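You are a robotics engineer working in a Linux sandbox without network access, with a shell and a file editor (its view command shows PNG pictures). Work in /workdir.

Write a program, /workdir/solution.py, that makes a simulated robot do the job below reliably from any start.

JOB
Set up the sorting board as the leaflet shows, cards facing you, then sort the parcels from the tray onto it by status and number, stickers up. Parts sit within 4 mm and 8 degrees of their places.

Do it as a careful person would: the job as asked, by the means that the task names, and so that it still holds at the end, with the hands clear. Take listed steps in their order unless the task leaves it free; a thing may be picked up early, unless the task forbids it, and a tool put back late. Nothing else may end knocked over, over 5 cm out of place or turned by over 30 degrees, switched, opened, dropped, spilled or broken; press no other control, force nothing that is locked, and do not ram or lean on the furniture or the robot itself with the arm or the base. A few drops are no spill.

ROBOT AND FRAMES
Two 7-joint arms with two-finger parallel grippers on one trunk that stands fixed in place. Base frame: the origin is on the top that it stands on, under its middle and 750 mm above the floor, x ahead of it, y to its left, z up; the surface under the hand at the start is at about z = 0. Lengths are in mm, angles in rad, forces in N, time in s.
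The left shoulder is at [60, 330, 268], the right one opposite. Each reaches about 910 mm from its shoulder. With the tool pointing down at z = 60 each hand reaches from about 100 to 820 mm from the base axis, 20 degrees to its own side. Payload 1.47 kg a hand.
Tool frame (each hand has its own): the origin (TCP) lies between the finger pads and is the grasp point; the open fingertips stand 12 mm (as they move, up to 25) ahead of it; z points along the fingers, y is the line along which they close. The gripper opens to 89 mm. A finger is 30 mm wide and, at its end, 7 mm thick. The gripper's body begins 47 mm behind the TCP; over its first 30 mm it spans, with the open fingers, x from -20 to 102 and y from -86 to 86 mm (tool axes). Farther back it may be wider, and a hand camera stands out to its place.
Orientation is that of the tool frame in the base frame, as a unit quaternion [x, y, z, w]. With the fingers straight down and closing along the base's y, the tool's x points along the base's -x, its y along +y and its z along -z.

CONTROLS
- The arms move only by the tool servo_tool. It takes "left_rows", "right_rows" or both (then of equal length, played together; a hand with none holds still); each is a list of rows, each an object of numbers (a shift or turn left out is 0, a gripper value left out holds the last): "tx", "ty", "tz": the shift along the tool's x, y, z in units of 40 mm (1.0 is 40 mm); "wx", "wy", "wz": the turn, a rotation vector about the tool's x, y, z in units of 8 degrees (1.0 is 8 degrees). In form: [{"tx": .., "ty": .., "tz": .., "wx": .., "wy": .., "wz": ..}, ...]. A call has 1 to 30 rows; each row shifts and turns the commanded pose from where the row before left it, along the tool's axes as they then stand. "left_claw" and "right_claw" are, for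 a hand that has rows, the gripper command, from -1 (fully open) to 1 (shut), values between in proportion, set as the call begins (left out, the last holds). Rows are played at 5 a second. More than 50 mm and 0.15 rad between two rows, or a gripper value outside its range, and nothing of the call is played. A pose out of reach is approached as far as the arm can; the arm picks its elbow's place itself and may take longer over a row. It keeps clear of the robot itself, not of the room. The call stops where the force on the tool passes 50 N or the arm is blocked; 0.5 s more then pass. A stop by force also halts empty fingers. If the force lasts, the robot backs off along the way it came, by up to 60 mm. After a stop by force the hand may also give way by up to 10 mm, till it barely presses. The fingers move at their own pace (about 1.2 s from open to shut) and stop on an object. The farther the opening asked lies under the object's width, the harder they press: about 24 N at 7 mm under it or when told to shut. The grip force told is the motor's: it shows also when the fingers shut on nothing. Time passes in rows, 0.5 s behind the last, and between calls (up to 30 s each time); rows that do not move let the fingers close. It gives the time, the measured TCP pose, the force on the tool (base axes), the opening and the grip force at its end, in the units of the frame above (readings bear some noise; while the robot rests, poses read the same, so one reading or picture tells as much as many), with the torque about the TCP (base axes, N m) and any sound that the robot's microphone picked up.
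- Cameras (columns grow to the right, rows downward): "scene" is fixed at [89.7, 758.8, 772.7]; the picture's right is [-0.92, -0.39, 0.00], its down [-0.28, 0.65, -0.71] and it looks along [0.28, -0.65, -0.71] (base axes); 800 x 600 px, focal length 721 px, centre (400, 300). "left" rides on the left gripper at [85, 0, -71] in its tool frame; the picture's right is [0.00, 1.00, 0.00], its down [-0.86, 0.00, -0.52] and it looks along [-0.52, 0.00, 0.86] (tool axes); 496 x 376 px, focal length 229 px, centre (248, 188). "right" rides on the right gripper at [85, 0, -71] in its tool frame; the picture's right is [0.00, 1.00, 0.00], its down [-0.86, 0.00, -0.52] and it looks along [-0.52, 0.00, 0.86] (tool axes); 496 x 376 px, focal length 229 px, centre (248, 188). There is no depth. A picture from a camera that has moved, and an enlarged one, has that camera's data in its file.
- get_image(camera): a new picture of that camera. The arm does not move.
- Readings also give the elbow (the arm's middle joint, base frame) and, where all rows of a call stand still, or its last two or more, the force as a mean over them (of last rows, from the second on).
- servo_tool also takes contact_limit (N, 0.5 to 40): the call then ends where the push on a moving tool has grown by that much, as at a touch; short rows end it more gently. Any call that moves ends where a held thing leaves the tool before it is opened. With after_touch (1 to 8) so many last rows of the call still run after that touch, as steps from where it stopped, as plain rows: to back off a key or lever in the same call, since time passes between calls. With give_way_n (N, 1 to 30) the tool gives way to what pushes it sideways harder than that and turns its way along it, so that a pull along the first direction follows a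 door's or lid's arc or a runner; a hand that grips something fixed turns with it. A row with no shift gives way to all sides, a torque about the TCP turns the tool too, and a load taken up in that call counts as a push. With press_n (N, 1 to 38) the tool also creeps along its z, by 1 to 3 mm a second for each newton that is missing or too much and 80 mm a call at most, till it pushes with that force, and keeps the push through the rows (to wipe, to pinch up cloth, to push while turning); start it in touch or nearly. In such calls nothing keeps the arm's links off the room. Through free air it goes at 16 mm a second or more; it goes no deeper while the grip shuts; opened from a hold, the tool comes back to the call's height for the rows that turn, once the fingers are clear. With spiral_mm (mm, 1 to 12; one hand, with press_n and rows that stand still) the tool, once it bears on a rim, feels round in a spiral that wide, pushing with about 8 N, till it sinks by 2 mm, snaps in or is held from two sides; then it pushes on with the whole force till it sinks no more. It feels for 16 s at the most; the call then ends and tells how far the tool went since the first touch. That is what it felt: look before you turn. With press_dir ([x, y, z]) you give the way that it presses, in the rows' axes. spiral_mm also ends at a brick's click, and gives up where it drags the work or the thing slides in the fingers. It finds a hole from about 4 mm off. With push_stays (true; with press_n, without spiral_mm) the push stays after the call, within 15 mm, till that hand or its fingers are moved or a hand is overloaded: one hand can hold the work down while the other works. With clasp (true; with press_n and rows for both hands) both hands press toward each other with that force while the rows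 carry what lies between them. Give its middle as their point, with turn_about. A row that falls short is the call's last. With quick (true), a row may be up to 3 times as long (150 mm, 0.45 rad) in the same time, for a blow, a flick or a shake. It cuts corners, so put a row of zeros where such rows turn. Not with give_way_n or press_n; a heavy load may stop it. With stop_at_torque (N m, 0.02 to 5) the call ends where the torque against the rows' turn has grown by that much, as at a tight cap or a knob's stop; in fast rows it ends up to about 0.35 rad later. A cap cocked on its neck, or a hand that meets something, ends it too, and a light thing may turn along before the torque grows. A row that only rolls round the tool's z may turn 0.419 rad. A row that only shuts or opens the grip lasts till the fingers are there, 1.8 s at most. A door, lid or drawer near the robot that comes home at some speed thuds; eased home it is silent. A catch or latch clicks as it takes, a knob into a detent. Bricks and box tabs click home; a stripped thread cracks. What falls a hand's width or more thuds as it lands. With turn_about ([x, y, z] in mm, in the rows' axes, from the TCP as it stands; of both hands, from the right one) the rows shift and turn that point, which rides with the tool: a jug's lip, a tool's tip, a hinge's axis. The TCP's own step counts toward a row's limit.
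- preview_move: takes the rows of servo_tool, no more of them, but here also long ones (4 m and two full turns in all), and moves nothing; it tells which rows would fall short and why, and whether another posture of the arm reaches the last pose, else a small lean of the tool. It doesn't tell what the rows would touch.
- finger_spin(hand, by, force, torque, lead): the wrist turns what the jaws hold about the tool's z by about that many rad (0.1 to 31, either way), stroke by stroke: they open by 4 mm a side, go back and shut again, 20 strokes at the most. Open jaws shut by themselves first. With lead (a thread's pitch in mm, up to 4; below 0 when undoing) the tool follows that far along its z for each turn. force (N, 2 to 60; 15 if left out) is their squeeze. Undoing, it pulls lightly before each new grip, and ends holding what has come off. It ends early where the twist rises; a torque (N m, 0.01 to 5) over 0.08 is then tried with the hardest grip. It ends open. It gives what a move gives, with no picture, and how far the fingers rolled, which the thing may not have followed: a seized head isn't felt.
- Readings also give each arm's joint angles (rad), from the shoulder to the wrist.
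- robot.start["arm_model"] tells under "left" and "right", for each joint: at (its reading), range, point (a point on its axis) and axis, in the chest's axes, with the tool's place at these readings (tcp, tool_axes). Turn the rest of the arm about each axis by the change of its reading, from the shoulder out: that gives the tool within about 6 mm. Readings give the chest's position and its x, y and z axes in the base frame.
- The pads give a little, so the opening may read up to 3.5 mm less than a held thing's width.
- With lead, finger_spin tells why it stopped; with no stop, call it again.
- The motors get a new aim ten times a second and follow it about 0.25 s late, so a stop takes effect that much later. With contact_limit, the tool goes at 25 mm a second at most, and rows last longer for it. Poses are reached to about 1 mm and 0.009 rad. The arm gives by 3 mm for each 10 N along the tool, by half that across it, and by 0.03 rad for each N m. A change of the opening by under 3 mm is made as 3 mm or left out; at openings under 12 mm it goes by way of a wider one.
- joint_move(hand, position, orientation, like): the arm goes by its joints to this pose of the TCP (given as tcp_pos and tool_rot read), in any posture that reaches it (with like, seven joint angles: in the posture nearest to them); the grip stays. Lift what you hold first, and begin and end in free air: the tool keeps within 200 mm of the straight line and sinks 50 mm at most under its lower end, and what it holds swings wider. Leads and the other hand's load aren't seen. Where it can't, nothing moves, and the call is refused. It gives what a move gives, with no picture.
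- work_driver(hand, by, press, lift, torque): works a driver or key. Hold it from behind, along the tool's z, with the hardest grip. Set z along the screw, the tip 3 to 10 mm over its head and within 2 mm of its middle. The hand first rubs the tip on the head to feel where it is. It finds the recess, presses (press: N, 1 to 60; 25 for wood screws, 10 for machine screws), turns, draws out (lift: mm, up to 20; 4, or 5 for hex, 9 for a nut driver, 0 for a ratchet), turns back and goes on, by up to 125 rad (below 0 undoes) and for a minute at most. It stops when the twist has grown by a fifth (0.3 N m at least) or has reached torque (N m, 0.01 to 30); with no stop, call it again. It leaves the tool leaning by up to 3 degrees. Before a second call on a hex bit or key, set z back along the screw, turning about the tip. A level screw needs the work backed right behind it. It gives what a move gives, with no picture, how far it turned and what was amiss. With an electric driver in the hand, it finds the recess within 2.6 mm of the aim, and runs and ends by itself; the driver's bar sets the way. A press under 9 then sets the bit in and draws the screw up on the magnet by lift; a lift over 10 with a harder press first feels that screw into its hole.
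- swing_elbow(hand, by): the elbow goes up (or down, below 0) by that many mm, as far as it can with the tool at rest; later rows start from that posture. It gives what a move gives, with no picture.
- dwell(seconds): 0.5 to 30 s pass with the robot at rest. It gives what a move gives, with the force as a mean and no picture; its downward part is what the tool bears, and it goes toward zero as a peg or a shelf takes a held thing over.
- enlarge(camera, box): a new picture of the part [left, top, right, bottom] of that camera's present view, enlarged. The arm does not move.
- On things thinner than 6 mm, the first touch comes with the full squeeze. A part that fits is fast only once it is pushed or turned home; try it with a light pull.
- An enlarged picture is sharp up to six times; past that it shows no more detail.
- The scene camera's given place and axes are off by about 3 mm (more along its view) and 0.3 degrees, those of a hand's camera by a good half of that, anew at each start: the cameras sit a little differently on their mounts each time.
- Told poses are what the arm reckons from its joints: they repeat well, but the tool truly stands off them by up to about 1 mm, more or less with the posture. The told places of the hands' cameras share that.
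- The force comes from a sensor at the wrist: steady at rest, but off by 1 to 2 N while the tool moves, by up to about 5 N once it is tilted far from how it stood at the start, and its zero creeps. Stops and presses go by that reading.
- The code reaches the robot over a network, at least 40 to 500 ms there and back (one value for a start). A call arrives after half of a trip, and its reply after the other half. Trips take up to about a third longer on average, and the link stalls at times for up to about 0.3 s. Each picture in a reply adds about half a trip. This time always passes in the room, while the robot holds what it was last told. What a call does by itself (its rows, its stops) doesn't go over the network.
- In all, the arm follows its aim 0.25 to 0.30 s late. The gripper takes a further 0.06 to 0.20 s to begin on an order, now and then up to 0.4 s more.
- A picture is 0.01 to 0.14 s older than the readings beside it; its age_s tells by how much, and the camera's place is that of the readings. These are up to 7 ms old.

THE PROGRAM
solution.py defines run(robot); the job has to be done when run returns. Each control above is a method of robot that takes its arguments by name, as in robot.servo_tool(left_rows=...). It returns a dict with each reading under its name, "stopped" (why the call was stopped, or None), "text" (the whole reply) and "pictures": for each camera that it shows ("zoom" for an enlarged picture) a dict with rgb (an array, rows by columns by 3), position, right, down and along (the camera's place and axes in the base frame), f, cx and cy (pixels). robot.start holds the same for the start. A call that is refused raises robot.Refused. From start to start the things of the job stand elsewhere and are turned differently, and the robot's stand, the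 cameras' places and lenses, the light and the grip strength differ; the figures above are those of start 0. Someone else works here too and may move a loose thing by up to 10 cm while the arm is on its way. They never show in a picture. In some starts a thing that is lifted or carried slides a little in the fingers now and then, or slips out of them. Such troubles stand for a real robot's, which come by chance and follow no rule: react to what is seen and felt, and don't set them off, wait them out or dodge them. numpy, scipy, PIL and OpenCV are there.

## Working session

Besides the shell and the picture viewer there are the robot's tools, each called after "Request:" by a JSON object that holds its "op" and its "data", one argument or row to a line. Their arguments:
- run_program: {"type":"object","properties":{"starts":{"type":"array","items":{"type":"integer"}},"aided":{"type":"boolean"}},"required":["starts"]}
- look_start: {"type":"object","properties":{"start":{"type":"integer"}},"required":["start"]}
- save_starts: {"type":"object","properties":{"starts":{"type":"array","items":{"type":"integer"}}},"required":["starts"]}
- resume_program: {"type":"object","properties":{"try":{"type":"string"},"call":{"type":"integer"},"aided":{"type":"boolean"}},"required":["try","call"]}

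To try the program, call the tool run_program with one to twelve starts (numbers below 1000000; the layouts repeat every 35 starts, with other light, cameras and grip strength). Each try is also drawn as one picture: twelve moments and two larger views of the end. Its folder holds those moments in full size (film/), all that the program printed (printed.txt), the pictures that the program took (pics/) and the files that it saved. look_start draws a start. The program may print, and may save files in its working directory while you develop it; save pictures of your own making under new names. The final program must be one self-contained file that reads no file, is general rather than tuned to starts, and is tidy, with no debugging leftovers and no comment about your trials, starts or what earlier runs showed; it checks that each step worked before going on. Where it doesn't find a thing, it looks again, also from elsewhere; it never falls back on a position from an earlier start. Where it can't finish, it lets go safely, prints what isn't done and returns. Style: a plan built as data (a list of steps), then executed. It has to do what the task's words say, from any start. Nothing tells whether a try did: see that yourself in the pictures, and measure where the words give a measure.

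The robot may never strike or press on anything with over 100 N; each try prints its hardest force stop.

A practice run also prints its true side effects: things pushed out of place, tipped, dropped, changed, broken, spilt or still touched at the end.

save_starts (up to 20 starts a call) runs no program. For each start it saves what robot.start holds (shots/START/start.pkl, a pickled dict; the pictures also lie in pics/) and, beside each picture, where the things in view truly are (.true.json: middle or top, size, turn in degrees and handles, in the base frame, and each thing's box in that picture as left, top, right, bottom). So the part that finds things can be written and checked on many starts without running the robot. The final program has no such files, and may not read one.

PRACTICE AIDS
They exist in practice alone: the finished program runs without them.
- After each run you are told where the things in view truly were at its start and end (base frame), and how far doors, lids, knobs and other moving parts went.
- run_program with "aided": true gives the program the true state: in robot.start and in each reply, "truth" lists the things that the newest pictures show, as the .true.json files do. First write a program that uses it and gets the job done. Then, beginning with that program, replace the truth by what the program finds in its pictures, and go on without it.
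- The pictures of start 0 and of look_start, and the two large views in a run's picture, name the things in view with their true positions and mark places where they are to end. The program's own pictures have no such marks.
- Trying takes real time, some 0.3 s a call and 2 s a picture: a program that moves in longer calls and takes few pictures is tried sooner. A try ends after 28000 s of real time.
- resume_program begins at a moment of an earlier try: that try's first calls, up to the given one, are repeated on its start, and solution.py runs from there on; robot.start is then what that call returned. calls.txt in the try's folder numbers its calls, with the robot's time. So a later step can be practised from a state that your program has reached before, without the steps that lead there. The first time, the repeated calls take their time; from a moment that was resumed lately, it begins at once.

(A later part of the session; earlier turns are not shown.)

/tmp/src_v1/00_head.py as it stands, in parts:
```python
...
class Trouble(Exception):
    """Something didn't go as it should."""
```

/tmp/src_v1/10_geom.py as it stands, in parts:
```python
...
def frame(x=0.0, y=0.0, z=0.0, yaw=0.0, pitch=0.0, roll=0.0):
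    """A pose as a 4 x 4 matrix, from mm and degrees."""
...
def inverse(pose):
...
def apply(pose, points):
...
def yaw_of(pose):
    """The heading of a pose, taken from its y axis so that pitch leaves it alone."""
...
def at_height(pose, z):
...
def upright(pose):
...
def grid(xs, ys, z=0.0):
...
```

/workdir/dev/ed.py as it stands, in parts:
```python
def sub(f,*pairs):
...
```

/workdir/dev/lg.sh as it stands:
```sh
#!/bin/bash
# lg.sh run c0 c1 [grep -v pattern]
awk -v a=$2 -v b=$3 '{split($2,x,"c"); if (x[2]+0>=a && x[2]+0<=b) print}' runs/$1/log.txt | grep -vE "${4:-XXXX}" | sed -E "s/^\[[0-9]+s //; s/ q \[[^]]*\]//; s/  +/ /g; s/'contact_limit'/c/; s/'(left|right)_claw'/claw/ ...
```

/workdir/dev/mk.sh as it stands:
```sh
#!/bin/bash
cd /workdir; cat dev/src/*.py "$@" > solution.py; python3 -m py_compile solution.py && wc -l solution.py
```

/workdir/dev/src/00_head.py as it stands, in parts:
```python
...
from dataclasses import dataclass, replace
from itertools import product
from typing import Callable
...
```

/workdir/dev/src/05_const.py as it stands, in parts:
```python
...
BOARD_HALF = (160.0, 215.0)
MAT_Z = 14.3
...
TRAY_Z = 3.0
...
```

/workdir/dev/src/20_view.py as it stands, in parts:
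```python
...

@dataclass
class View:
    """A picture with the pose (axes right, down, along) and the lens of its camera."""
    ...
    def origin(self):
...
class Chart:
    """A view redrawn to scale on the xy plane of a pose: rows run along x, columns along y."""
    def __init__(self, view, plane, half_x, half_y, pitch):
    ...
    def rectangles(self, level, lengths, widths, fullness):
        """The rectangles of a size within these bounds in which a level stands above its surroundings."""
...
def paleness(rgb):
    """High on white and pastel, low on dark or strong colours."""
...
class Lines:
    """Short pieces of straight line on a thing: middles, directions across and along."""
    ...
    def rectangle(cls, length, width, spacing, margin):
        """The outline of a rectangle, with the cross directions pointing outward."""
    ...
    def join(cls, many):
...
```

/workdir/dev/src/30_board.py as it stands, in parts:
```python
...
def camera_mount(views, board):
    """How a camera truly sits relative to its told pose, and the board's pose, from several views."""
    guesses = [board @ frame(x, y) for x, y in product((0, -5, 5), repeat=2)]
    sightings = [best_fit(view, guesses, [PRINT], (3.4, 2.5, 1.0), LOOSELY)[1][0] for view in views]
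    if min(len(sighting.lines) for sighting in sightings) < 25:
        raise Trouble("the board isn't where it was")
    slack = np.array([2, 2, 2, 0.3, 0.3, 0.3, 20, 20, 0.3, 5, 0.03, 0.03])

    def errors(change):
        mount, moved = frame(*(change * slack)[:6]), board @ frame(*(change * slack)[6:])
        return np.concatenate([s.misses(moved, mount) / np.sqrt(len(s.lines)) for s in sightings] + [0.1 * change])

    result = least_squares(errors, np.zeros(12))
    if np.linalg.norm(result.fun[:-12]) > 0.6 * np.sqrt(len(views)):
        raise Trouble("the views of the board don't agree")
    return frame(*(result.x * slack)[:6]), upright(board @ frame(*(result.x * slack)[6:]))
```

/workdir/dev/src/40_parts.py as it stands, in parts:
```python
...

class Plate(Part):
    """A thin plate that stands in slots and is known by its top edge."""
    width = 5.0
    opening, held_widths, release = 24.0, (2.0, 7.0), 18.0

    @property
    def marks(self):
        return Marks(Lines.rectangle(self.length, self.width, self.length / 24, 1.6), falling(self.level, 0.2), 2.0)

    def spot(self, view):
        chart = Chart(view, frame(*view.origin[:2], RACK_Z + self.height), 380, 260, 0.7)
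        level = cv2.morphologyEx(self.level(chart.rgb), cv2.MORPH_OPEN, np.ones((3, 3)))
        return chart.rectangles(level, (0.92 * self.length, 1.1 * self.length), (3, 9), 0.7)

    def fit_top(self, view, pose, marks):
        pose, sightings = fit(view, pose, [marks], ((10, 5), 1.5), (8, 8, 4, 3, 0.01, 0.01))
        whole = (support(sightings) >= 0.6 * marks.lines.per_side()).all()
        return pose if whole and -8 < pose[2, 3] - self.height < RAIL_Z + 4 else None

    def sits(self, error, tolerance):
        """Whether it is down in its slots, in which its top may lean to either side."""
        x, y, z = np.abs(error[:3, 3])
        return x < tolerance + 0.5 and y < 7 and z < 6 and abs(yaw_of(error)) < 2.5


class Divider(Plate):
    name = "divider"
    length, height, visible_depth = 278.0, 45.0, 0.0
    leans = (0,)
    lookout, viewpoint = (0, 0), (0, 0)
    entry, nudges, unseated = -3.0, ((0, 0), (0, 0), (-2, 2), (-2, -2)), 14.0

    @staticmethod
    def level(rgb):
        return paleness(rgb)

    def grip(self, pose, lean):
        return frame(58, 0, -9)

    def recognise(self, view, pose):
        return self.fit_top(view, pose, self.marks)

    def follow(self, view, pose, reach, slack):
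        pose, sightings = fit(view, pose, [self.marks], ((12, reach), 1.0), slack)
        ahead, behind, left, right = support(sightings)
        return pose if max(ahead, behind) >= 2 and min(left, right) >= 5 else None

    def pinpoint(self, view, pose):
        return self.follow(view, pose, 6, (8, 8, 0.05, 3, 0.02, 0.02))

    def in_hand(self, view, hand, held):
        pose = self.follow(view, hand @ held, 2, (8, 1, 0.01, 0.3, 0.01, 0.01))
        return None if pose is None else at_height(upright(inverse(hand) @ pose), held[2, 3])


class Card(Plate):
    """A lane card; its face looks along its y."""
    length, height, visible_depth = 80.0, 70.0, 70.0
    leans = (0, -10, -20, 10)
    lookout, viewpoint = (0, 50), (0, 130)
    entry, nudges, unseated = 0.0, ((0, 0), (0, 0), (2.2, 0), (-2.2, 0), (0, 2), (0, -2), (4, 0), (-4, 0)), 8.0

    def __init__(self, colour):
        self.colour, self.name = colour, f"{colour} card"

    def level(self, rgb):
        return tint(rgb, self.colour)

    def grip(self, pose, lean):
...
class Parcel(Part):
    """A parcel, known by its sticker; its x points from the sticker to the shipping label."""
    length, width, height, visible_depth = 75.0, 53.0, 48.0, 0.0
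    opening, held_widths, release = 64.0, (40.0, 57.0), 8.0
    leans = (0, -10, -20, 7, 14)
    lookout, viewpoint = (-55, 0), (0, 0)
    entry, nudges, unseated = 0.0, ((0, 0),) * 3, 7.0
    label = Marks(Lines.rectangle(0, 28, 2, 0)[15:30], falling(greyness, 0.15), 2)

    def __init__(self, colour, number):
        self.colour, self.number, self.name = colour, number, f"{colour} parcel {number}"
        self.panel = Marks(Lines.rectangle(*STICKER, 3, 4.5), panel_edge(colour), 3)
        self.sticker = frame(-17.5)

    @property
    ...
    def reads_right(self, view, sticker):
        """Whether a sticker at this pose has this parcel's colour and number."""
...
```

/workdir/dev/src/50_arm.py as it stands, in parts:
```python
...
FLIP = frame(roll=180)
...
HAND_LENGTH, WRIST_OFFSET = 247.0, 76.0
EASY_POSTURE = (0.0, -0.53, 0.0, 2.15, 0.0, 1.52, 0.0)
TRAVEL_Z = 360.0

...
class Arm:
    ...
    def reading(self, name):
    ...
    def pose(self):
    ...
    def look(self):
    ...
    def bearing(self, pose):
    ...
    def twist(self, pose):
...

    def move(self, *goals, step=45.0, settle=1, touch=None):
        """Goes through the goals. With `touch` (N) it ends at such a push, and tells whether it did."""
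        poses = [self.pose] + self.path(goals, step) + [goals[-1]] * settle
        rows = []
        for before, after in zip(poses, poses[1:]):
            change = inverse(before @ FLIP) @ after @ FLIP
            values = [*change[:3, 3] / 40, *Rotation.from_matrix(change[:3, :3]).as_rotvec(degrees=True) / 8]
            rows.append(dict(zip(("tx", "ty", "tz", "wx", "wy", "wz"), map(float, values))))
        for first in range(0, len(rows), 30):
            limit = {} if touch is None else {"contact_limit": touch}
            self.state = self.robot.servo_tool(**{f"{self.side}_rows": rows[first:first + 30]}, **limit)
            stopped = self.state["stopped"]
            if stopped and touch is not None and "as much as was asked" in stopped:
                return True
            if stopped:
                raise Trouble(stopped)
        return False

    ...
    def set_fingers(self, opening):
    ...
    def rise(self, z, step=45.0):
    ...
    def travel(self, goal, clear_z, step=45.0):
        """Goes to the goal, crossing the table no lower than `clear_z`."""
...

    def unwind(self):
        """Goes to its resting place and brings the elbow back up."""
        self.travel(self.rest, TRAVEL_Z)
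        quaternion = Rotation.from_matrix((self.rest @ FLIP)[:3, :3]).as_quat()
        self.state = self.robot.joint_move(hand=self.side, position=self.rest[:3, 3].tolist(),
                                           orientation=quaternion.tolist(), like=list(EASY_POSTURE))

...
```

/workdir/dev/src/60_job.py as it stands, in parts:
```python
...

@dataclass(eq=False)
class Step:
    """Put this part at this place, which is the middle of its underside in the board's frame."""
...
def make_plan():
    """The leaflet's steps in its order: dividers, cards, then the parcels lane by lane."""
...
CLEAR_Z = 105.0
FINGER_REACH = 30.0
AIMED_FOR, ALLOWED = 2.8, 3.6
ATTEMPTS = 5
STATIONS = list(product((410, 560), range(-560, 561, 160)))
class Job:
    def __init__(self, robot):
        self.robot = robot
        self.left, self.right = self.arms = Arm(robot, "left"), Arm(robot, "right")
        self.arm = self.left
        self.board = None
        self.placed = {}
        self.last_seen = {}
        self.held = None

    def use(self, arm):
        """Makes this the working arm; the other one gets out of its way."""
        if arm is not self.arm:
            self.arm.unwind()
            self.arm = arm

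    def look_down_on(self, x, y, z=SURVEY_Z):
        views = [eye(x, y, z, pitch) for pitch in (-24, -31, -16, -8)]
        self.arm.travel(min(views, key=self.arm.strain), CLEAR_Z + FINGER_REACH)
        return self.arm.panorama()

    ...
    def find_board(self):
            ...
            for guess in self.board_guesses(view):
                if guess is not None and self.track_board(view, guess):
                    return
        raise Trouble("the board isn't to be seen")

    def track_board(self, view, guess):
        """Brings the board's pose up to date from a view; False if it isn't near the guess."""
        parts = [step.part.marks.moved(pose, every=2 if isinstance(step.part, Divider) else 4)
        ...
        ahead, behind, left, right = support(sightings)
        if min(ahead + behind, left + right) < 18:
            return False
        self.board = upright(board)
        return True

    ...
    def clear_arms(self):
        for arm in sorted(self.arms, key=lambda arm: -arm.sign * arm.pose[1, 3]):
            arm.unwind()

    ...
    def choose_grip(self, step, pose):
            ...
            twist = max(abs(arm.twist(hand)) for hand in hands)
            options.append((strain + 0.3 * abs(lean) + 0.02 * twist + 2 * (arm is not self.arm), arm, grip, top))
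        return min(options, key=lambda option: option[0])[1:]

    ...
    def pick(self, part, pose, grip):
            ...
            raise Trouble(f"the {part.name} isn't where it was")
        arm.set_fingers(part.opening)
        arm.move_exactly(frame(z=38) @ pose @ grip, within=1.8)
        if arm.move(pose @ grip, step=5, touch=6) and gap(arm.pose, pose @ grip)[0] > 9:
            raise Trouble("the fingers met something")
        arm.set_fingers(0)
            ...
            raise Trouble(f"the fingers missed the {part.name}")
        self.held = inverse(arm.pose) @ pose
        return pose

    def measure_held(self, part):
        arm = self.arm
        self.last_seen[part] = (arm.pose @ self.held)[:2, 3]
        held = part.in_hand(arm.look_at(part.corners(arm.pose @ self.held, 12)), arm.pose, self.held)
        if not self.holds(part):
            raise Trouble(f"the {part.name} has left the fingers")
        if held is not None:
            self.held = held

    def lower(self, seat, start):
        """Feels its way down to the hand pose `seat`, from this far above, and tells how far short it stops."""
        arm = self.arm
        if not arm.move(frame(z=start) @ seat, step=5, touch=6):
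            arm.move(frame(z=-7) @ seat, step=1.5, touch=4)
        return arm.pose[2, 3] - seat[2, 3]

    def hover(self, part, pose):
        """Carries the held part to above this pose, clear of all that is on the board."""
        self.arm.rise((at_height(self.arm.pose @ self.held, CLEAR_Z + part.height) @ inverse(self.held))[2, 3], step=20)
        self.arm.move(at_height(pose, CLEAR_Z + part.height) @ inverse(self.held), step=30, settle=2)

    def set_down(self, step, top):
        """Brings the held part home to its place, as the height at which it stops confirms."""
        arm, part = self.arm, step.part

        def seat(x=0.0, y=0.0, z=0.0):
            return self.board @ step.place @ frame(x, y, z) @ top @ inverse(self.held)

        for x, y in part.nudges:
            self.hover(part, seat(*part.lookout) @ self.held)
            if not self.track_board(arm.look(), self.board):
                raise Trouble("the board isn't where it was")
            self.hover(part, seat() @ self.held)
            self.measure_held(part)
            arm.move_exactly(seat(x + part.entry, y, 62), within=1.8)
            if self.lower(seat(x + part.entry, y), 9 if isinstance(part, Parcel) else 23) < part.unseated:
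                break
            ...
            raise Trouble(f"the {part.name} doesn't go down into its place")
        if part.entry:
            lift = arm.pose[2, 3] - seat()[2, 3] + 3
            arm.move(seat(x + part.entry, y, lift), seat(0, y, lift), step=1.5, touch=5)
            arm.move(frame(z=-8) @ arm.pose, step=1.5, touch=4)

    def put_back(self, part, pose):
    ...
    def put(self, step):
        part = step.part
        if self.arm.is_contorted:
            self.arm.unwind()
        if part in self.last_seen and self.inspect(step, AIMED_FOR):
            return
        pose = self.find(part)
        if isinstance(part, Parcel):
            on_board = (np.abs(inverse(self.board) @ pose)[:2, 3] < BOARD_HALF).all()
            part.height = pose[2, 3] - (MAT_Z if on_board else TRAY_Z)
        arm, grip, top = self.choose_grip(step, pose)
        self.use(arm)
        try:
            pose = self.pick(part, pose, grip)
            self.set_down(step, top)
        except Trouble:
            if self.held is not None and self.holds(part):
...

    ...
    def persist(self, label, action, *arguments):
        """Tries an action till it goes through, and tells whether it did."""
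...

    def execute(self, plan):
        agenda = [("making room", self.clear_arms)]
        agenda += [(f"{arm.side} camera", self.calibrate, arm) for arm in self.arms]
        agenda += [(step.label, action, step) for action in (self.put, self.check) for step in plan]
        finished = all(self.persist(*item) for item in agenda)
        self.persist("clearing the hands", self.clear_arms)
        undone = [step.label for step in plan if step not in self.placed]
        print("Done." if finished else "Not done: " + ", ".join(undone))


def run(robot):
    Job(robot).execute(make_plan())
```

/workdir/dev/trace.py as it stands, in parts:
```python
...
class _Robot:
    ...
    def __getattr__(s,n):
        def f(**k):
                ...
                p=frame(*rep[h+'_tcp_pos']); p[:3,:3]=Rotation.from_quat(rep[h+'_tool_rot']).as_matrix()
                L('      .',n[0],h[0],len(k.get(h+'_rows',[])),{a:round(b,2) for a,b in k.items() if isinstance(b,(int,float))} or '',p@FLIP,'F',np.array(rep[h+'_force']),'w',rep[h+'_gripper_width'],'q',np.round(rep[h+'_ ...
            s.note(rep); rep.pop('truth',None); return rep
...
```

```bash
cd /workdir/dev && python3 - <<'E'
from ed import sub
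sub('00_head.py','from itertools','from functools import lru_cache\nfrom itertools')
sub('05_const.py','= -12.5','= -12.8')
sub('20_view.py','@dataclass\nclass View','@dataclass(eq=False)\nclass View')
sub('30_board.py','''    guesses = [board @ frame(x, y) for x, y in product''','''    board = at_height(board, 0)
    guesses = [board @ frame(x, y) for x, y in product''')
sub('40_parts.py','frame(58, 0, -9)','frame(53, 0, -9)',
'entry, nudges, unseated = -3.0, ((0, 0), (0, 0), (-2, 2), (-2, -2)), 14.0','nudges, unseated, proud = ((0, 0), (-1.5, 0), (1.5, 0), (0, 2), (0, -2)), 14.0, 2.5',
'entry, nudges, unseated = 0.0, ((0, 0), (0, 0), (2.2, 0), (-2.2, 0), (0, 2), (0, -2), (4, 0), (-4, 0)), 8.0','nudges, unseated, proud = ((0, 0), (0, 0), (2.2, 0), (-2.2, 0), (0, 2), (0, -2), (4, 0), (-4, 0)), 8.0, 6.0',
'entry, nudges, unseated = 0.0, ((0, 0),) * 3, 7.0','nudges, unseated = ((0, 0),) * 3, 8.0',
'and z < 6 and','and z < self.proud and',
'''    def spot(self, view):
        chart = Chart(view, frame(*view.origin[:2], 46), 380, 260, 0.7)
        level = cv2.morphologyEx(paleness(chart.rgb), cv2.MORPH_OPEN, np.ones((2, 2)))
        stickers = [pose @ frame(yaw=yaw) for pose in chart.rectangles(level, (33, 44), (19, 28), 0.85)
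                    for yaw in (-90, 90)]
        return [sticker @ inverse(self.sticker) for sticker in stickers if self.reads_right(view, sticker)]
''','''    @staticmethod
    @lru_cache(maxsize=1)
    def stickers(view):
        chart = Chart(view, frame(*view.origin[:2], 46), 380, 260, 0.7)
        level = cv2.morphologyEx(paleness(chart.rgb), cv2.MORPH_OPEN, np.ones((2, 2)))
        return [pose @ frame(yaw=yaw) for pose in chart.rectangles(level, (33, 44), (19, 28), 0.85) for yaw in (-90, 90)]

    def spot(self, view):
        return [sticker @ inverse(self.sticker) for sticker in self.stickers(view) if self.reads_right(view, sticker)]
''',
'''

class Plate(Part):''','''
    def distances(self, pose, points):
        """How far points lie outside its outline, seen from above; below 0 inside."""
        return (np.abs(apply(inverse(pose), points)[..., :2]) - (self.length / 2, self.width / 2)).max(-1)


class Plate(Part):''')
s=open('src/50_arm.py').read()
s=s[:s.index('    def unwind')]+'''    def swing_to(self, goal):
        """Takes the empty hand to a pose high up, by the joints so that the elbow ends above the arm."""
        self.rise(SWING_Z)
        first, last = self.sign * np.radians([-self.bearing(goal), self.twist(goal)])
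        try:
            self.state = self.robot.joint_move(
                hand=self.side, position=goal[:3, 3].tolist(), like=[first, -0.2, 0.0, 2.1, 0.0, 1.2, last],
                orientation=Rotation.from_matrix((goal @ FLIP)[:3, :3]).as_quat().tolist())
        except self.robot.Refused:
            self.travel(goal, goal[2, 3])
'''
s=s.replace('EASY_POSTURE = (0.0, -0.53, 0.0, 2.15, 0.0, 1.52, 0.0)\nTRAVEL_Z = 360.0','SWING_Z, REST_Z = 220.0, 360.0').replace('TRAVEL_Z','REST_Z')
s=s.replace('settle=1, touch=None):','settle=1, touch=None, **options):').replace('**limit)','**limit, **options)')
open('src/50_arm.py','w').write(s)
sub('60_job.py','self.arm.unwind()\n            self.arm = arm','self.arm.swing_to(self.arm.rest)\n            self.arm = arm',
'self.arm.travel(min(views, key=self.arm.strain), CLEAR_Z + FINGER_REACH)','self.arm.swing_to(min(views, key=self.arm.strain))',
'''        for arm in sorted(self.arms, key=lambda arm: -arm.sign * arm.pose[1, 3]):
            arm.unwind()''','''        for arm in 2 * sorted(self.arms, key=lambda arm: -arm.sign * arm.pose[1, 3]):
            arm.swing_to(arm.rest)''',
'''        if self.arm.is_contorted:
            self.arm.unwind()
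''','',
'self.track_board(view, guess):','self.track_board(view, guess, span=(200, 330)):',
'''    def track_board(self, view, guess):
        """Brings the board's pose up to date from a view; False if it isn't near the guess."""''',
'''    def track_board(self, view, guess, least=18, span=(0, 0)):
        """Brings the board's pose up to date, if a view shows enough of its lines, wide enough apart, near a guess."""''',
'''        if min(ahead + behind, left + right) < 18:
''','''        seen = Lines.join([sighting.lines for sighting in sightings]).points
        if min(ahead + behind, left + right) < least or (np.ptp(seen[:, :2], axis=0) < span).any():
''',
'''        arm.set_fingers(part.opening)
''','''        if isinstance(part, Parcel):
            on_board = (np.abs(inverse(self.board) @ pose)[:2, 3] < BOARD_HALF).all()
            part.height = pose[2, 3] - (MAT_Z if on_board else TRAY_Z)
        arm.set_fingers(part.opening)
''',
'''        if isinstance(part, Parcel):
            on_board = (np.abs(inverse(self.board) @ pose)[:2, 3] < BOARD_HALF).all()
            part.height = pose[2, 3] - (MAT_Z if on_board else TRAY_Z)
        arm, grip, top''','''        arm, grip, turn''','self.set_down(step, top)\n','self.set_down(step, turn)\n',
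'def set_down(self, step, top)','def set_down(self, step, turn)','frame(x, y, z) @ top @','frame(x, y, z + part.height, turn) @','arm, grip, top))','arm, grip, turn))',
'''[0] > 9:
''','''[0] > 12:
            if isinstance(part, Parcel):
                self.make_room(part, pose)
''',
'''        self.held = inverse(arm.pose) @ pose
        return pose
''','''        self.held = inverse(arm.pose) @ pose
        if isinstance(part, Parcel):
            part.opening = arm.reading("gripper_width") + part.release
        return pose

    def make_room(self, part, pose):
        """Slides a parcel, with the fingertips on its top, to where there is room for the fingers."""
        arm, view = self.arm, self.look_down_on(*pose[:2, 3])
        others = [(step.part, self.board @ seat) for step, seat in self.placed.items()]
        others += [(step.part, seen) for step in self.plan if isinstance(step.part, Parcel) and step.part is not part
                   for seen in step.part.spot(view)]
        outline = Lines.rectangle(part.length, part.width, 10, 0).points
        fingers = grid((-15, 0, 15), (-47, -35, 35, 47))

        def room(points, at):
            return min((other.distances(seen, apply(at, points)).min() for other, seen in others), default=99)

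        def merit(shift):
            squeeze = min(room(outline, pose @ frame(*shift * share)) for share in (0.3, 0.6, 1))
            return min(room(fingers, pose @ frame(*shift)), 8) + 2 * min(squeeze, 0) - 0.1 * np.linalg.norm(shift)

        shifts = [apply(frame(yaw=yaw), (length, 0, 0)) for yaw in range(0, 360, 15) for length in range(6, 49, 6)]
        pressing = pose @ frame(z=SHUT_TIPS)
        arm.set_fingers(22)
        arm.travel(pressing @ frame(z=30), CLEAR_Z + FINGER_REACH)
        if abs(self.lower(pressing, 8)) < 6:
            arm.move(arm.pose @ frame(*max(shifts, key=merit)), step=2.5, press_n=6)
''',
'''            self.hover(part, seat(*part.lookout) @ self.held)
            if not self.track_board(arm.look(), self.board):
                raise Trouble("the board isn't where it was")
''','''            for lookout in (seat(*part.lookout), self.board @ frame(60, yaw=yaw_of(inverse(self.board) @ seat()))):
                self.hover(part, upright(lookout @ self.held))
                if self.track_board(arm.look(), self.board, least=12):
                    break
            else:
                raise Trouble("the board isn't where it was")
''',
'seat(x + part.entry, y, 62)','seat(x, y, 62)','self.lower(seat(x + part.entry, y)','self.lower(seat(x, y)',
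'''        if part.entry:
            lift = arm.pose[2, 3] - seat()[2, 3] + 3
            arm.move(seat(x + part.entry, y, lift), seat(0, y, lift), step=1.5, touch=5)
            arm.move(frame(z=-8) @ arm.pose, step=1.5, touch=4)
''','','step=30, settle=2)','step=20, settle=2)',
'FINGER_REACH = 30.0\n','FINGER_REACH = 30.0\nSHUT_TIPS = 24.0\n',
'    def __init__(self, robot):\n        self.robot = robot','    def __init__(self, robot, plan):\n        self.robot, self.plan = robot, plan',
'def execute(self, plan)','def execute(self)','for step in plan]','for step in self.plan]','for step in plan if step not','for step in self.plan if step not','Job(robot).execute(make_plan())','Job(robot, make_plan()).execute()')
s=open('trace.py').read()
s=s.replace("'q',np.round(rep[h+'_joint angles'],1)","'q',np.round([*rep[h+'_joint angles'],*np.round(rep[h+'_elbow'])],1)")
open('trace.py','w').write(s)
E
cat > res.py <<'E'

# ======== resume harness: RES set below
def _exec(self):
    for arm,m in zip(self.arms,RES['mounts']): arm.mount=frame(*m)
    self.board=frame(*RES['board']); self.arm=self.arms[RES['arm']]
    for i in RES['placed']: s=self.plan[i]; self.placed[s]=s.place@frame(z=s.part.height)
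    if 'pre' in RES: RES['pre'](self)
    for i in RES['do']:
        if not self.persist(self.plan[i].label,self.put,self.plan[i]): break
Job.execute=_exec
_ai=Arm.__init__
def _arm_init(self,robot,side):
    if side not in robot.start.get('pictures',{}): robot.start.setdefault('pictures',{})[side]=robot.get_image(camera=side)['pictures'][side]
    robot.start.setdefault('arm_model',{s:{'point':[[60,330*g,0]]} for s,g in (('left',1),('right',-1))})
    _ai(self,robot,side)
Arm.__init__=_arm_init
E
cd ..; echo "RES=dict(mounts=[(-1.1,.7,-1.5,.1,0,0),(1,1.4,4.3,0,.1,0)],board=(298,4,0,3.2),arm=0,placed=range(9),do=[9,10])" > dev/r.py; dev/mk.sh dev/trace.py dev/res.py dev/r.py; sed -n '367,370p' runs/013_start29/calls.txt | cut -c1-100
```

```text
1143 solution.py
367 586.4 s servo_tool
368 588.7 s servo_tool
369 588.8 s enlarge
370 589.0 s enlarge
```

Request:
{"op": "resume_program", "data": {
  "try": "013_start29",
  "call": 367,
  "aided": true
}}

```text
start 29: the program ran to its end; ended at 699 s after 85 calls; force stops 0; side effects: none; picture: runs/014_start29/film.png
truly, at the start (base frame, mm): sorting board middle [298.0, 4.0, 16.0], turned -87.0 degrees; short divider middle [297.0, -268.0, 31.0], turned -91.0 degrees; short divider middle [297.0, -302.0, 31.0], turned -91.0 degrees; short divider middle [296.0, -336.0, 31.0], turned -91.0 degrees; short divider middle [296.0, -370.0, 31.0], turned -91.0 degrees; short divider middle [295.0, -404.0, 31.0], turned -91.0 degrees; lane card middle [501.0, -383.0, 43.0], turned -91.0 degrees; lane card middle [464.0, -295.0, 43.0], turned -91.0 degrees; lane card middle [502.0, -295.0, 43.0], turned -91.0 degrees; lane card middle [463.0, -383.0, 43.0], turned -91.0 degrees; small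 parcel middle [411.0, 293.0, 25.0], turned -91.0 degrees; small parcel middle [199.0, 449.0, 22.0], turned -86.0 degrees; small parcel middle [199.0, 293.0, 28.0], turned -91.0 degrees; small parcel middle [411.0, 371.0, 25.0], turned -94.0 degrees; small parcel middle [411.0, 527.0, 21.0], turned -93.0 degrees; small parcel middle [305.0, 449.0, 27.0], turned -88.0 degrees
truly, at the end (base frame, mm): sorting board middle [298.0, 4.0, 16.0], turned -87.0 degrees; short divider middle [275.0, 203.0, 37.0], turned 93.0 degrees; short divider middle [280.0, 103.0, 37.0], turned 94.0 degrees; short divider middle [285.0, 3.0, 37.0], turned 93.0 degrees; short divider middle [291.0, -97.0, 37.0], turned 93.0 degrees; short divider middle [297.0, -197.0, 37.0], turned 93.0 degrees; lane card middle [434.0, 162.0, 49.0], turned -87.0 degrees; lane card middle [440.0, 63.0, 49.0], turned -87.0 degrees; lane card middle [446.0, -37.0, 49.0], turned -87.0 degrees; lane card middle [451.0, -137.0, 49.0], turned -86.0 degrees; small parcel middle [362.0, 157.0, 35.0], turned -87.0 degrees; small parcel middle [278.0, 152.0, 32.0], turned -87.0 degrees; small parcel middle [199.0, 293.0, 28.0], turned -91.0 degrees; small parcel middle [411.0, 370.0, 25.0], turned -94.0 degrees; small parcel middle [411.0, 527.0, 21.0], turned -93.0 degrees; small parcel middle [305.0, 449.0, 27.0], turned -88.0 degrees
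```

```bash
cd /workdir && W=150 dev/lg.sh 014_start29 10 26 'fit|TRUTH (sh|la|so)' | head -24; grep '\. j' runs/014_start29/log.txt | head -4 | sed -E 's/  +/ /g' | cut -c1-170
```

```text
c11 p6] . s l 1 {claw: -0.44} <387.1 310.7 97.6 -3.9 0.1 -0.1> F [-0.6 -0.2 0.3] w 64.00
c12 p6] . s l 2 <386 310.8 77.3 -3.9 0.1 -0.1> F [-1. 0. 0.2] w 64.00
c13 p6] . s l 9 {c: 6} <386.5 310.9 65 -3.9 -0.2 0.5> F [-1.1 0. 1.8] w 64.00 stopped in row 4 TOUCH
c13 p6] TRUTH small parcel 411 370 25 -94 0 52 71 41
c14 p6] . s l 4 <386.5 310.8 219.3 -3.9 -0.4 0.4> F [-1.1 0. 0.1] w 64.00
c15 p6] . j l 0 <338 310.3 380.9 -0.2 -24 -0.1> F [-0.9 -0.4 0.7] w 64.00
c18 p8] . s l 1 {claw: 0.51} <338.1 310.1 380.7 -0.2 -23.9 0.1> F [-0.9 -0.4 0.9] w 22.00
c19 p8] . s l 8 <386.6 310.6 134.6 -3.6 -0.2 0.1> F [-0.9 -0.1 0.4] w 22.00
c20 p8] . s l 2 <386.6 309.7 101.2 -4 0.2 0.1> F [-0.6 0.1 0. ] w 22.00
c21 p8] . s l 6 {c: 6} <386.3 310.7 78.4 -4.1 -0.4 -0.4> F [-0.8 -0.2 0.3] w 22.00
c22 p8] . s l 11 {c: 4} <387.5 310.7 71.9 -4.1 0.3 0> F [-0.8 -0.1 0.5] w 22.00 stopped in row 7 TOUCH
c22 p8] lower <386.6 310.3 70.9 -4 0 0> 8 -> 0.96
c23 p8] . s l 11 {'press_n': 6} <392.3 287.8 72 -4 0.1 0> F [-1.5 1.3 4.7] w 22.00
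c23 p8] TRUTH small parcel 392 288 25 -94 0 50 70 43
c24 p8] . s l 1 {claw: 0.33} <392.2 287.8 72 -4 0.1 0> F [-1. 0.3 0.3] w 30.00
c25 p8] . s l 4 <390.7 287 132.3 -4 0 0> F [-1. 0. 0.1] w 30.00
c26 p8] . s l 1 {claw: -1} <390.7 286.9 132 -4 0.1 0> F [-0.6 -0.1 0.2] w 88.80
c26 p8] PRINT yellow parcel 1: the fingers met something
c26 p8] >> put yellow parcel 1
[589s c4 p2] . j l 0 <351.0 404.1 380.2 -0.1 -24.1 0.0> F [-0.6 -0.4 0.8] w 88.80 q [ -0.4 -0.9 0. 2.5 0.2 1.2 -0.4 -132. 259. 484. ]
[601s c15 p6] . j l 0 <338.0 310.3 380.9 -0.2 -24.0 -0.1> F [-0.9 -0.4 0.7] w 64.00 q [ 0.1 -1. 0. 2.5 -0. 1.3 0.1 -163. 352. 464. ]
[623s c28 p8] . j l 0 <312.8 157.4 300.6 0.2 -24.0 -0.1> F [-0.7 -0.5 1. ] w 88.80 q [ 0.8 -0.9 0. 2.6 -0.3 1.1 0.9 -79. 465. 494. ]
[626s c32 p11] . j l 0 <351.4 310.2 380.5 -0.1 -23.8 -0.2> F [-0.8 -0.6 0.6] w 88.80 q [ 0.1 -1. 0. 2.5 -0. 1.2 0.1 -153. 350. 476. ]
```

```bash
cd /workdir && dev/mk.sh dev/trace.py
```

```text
1126 solution.py
```

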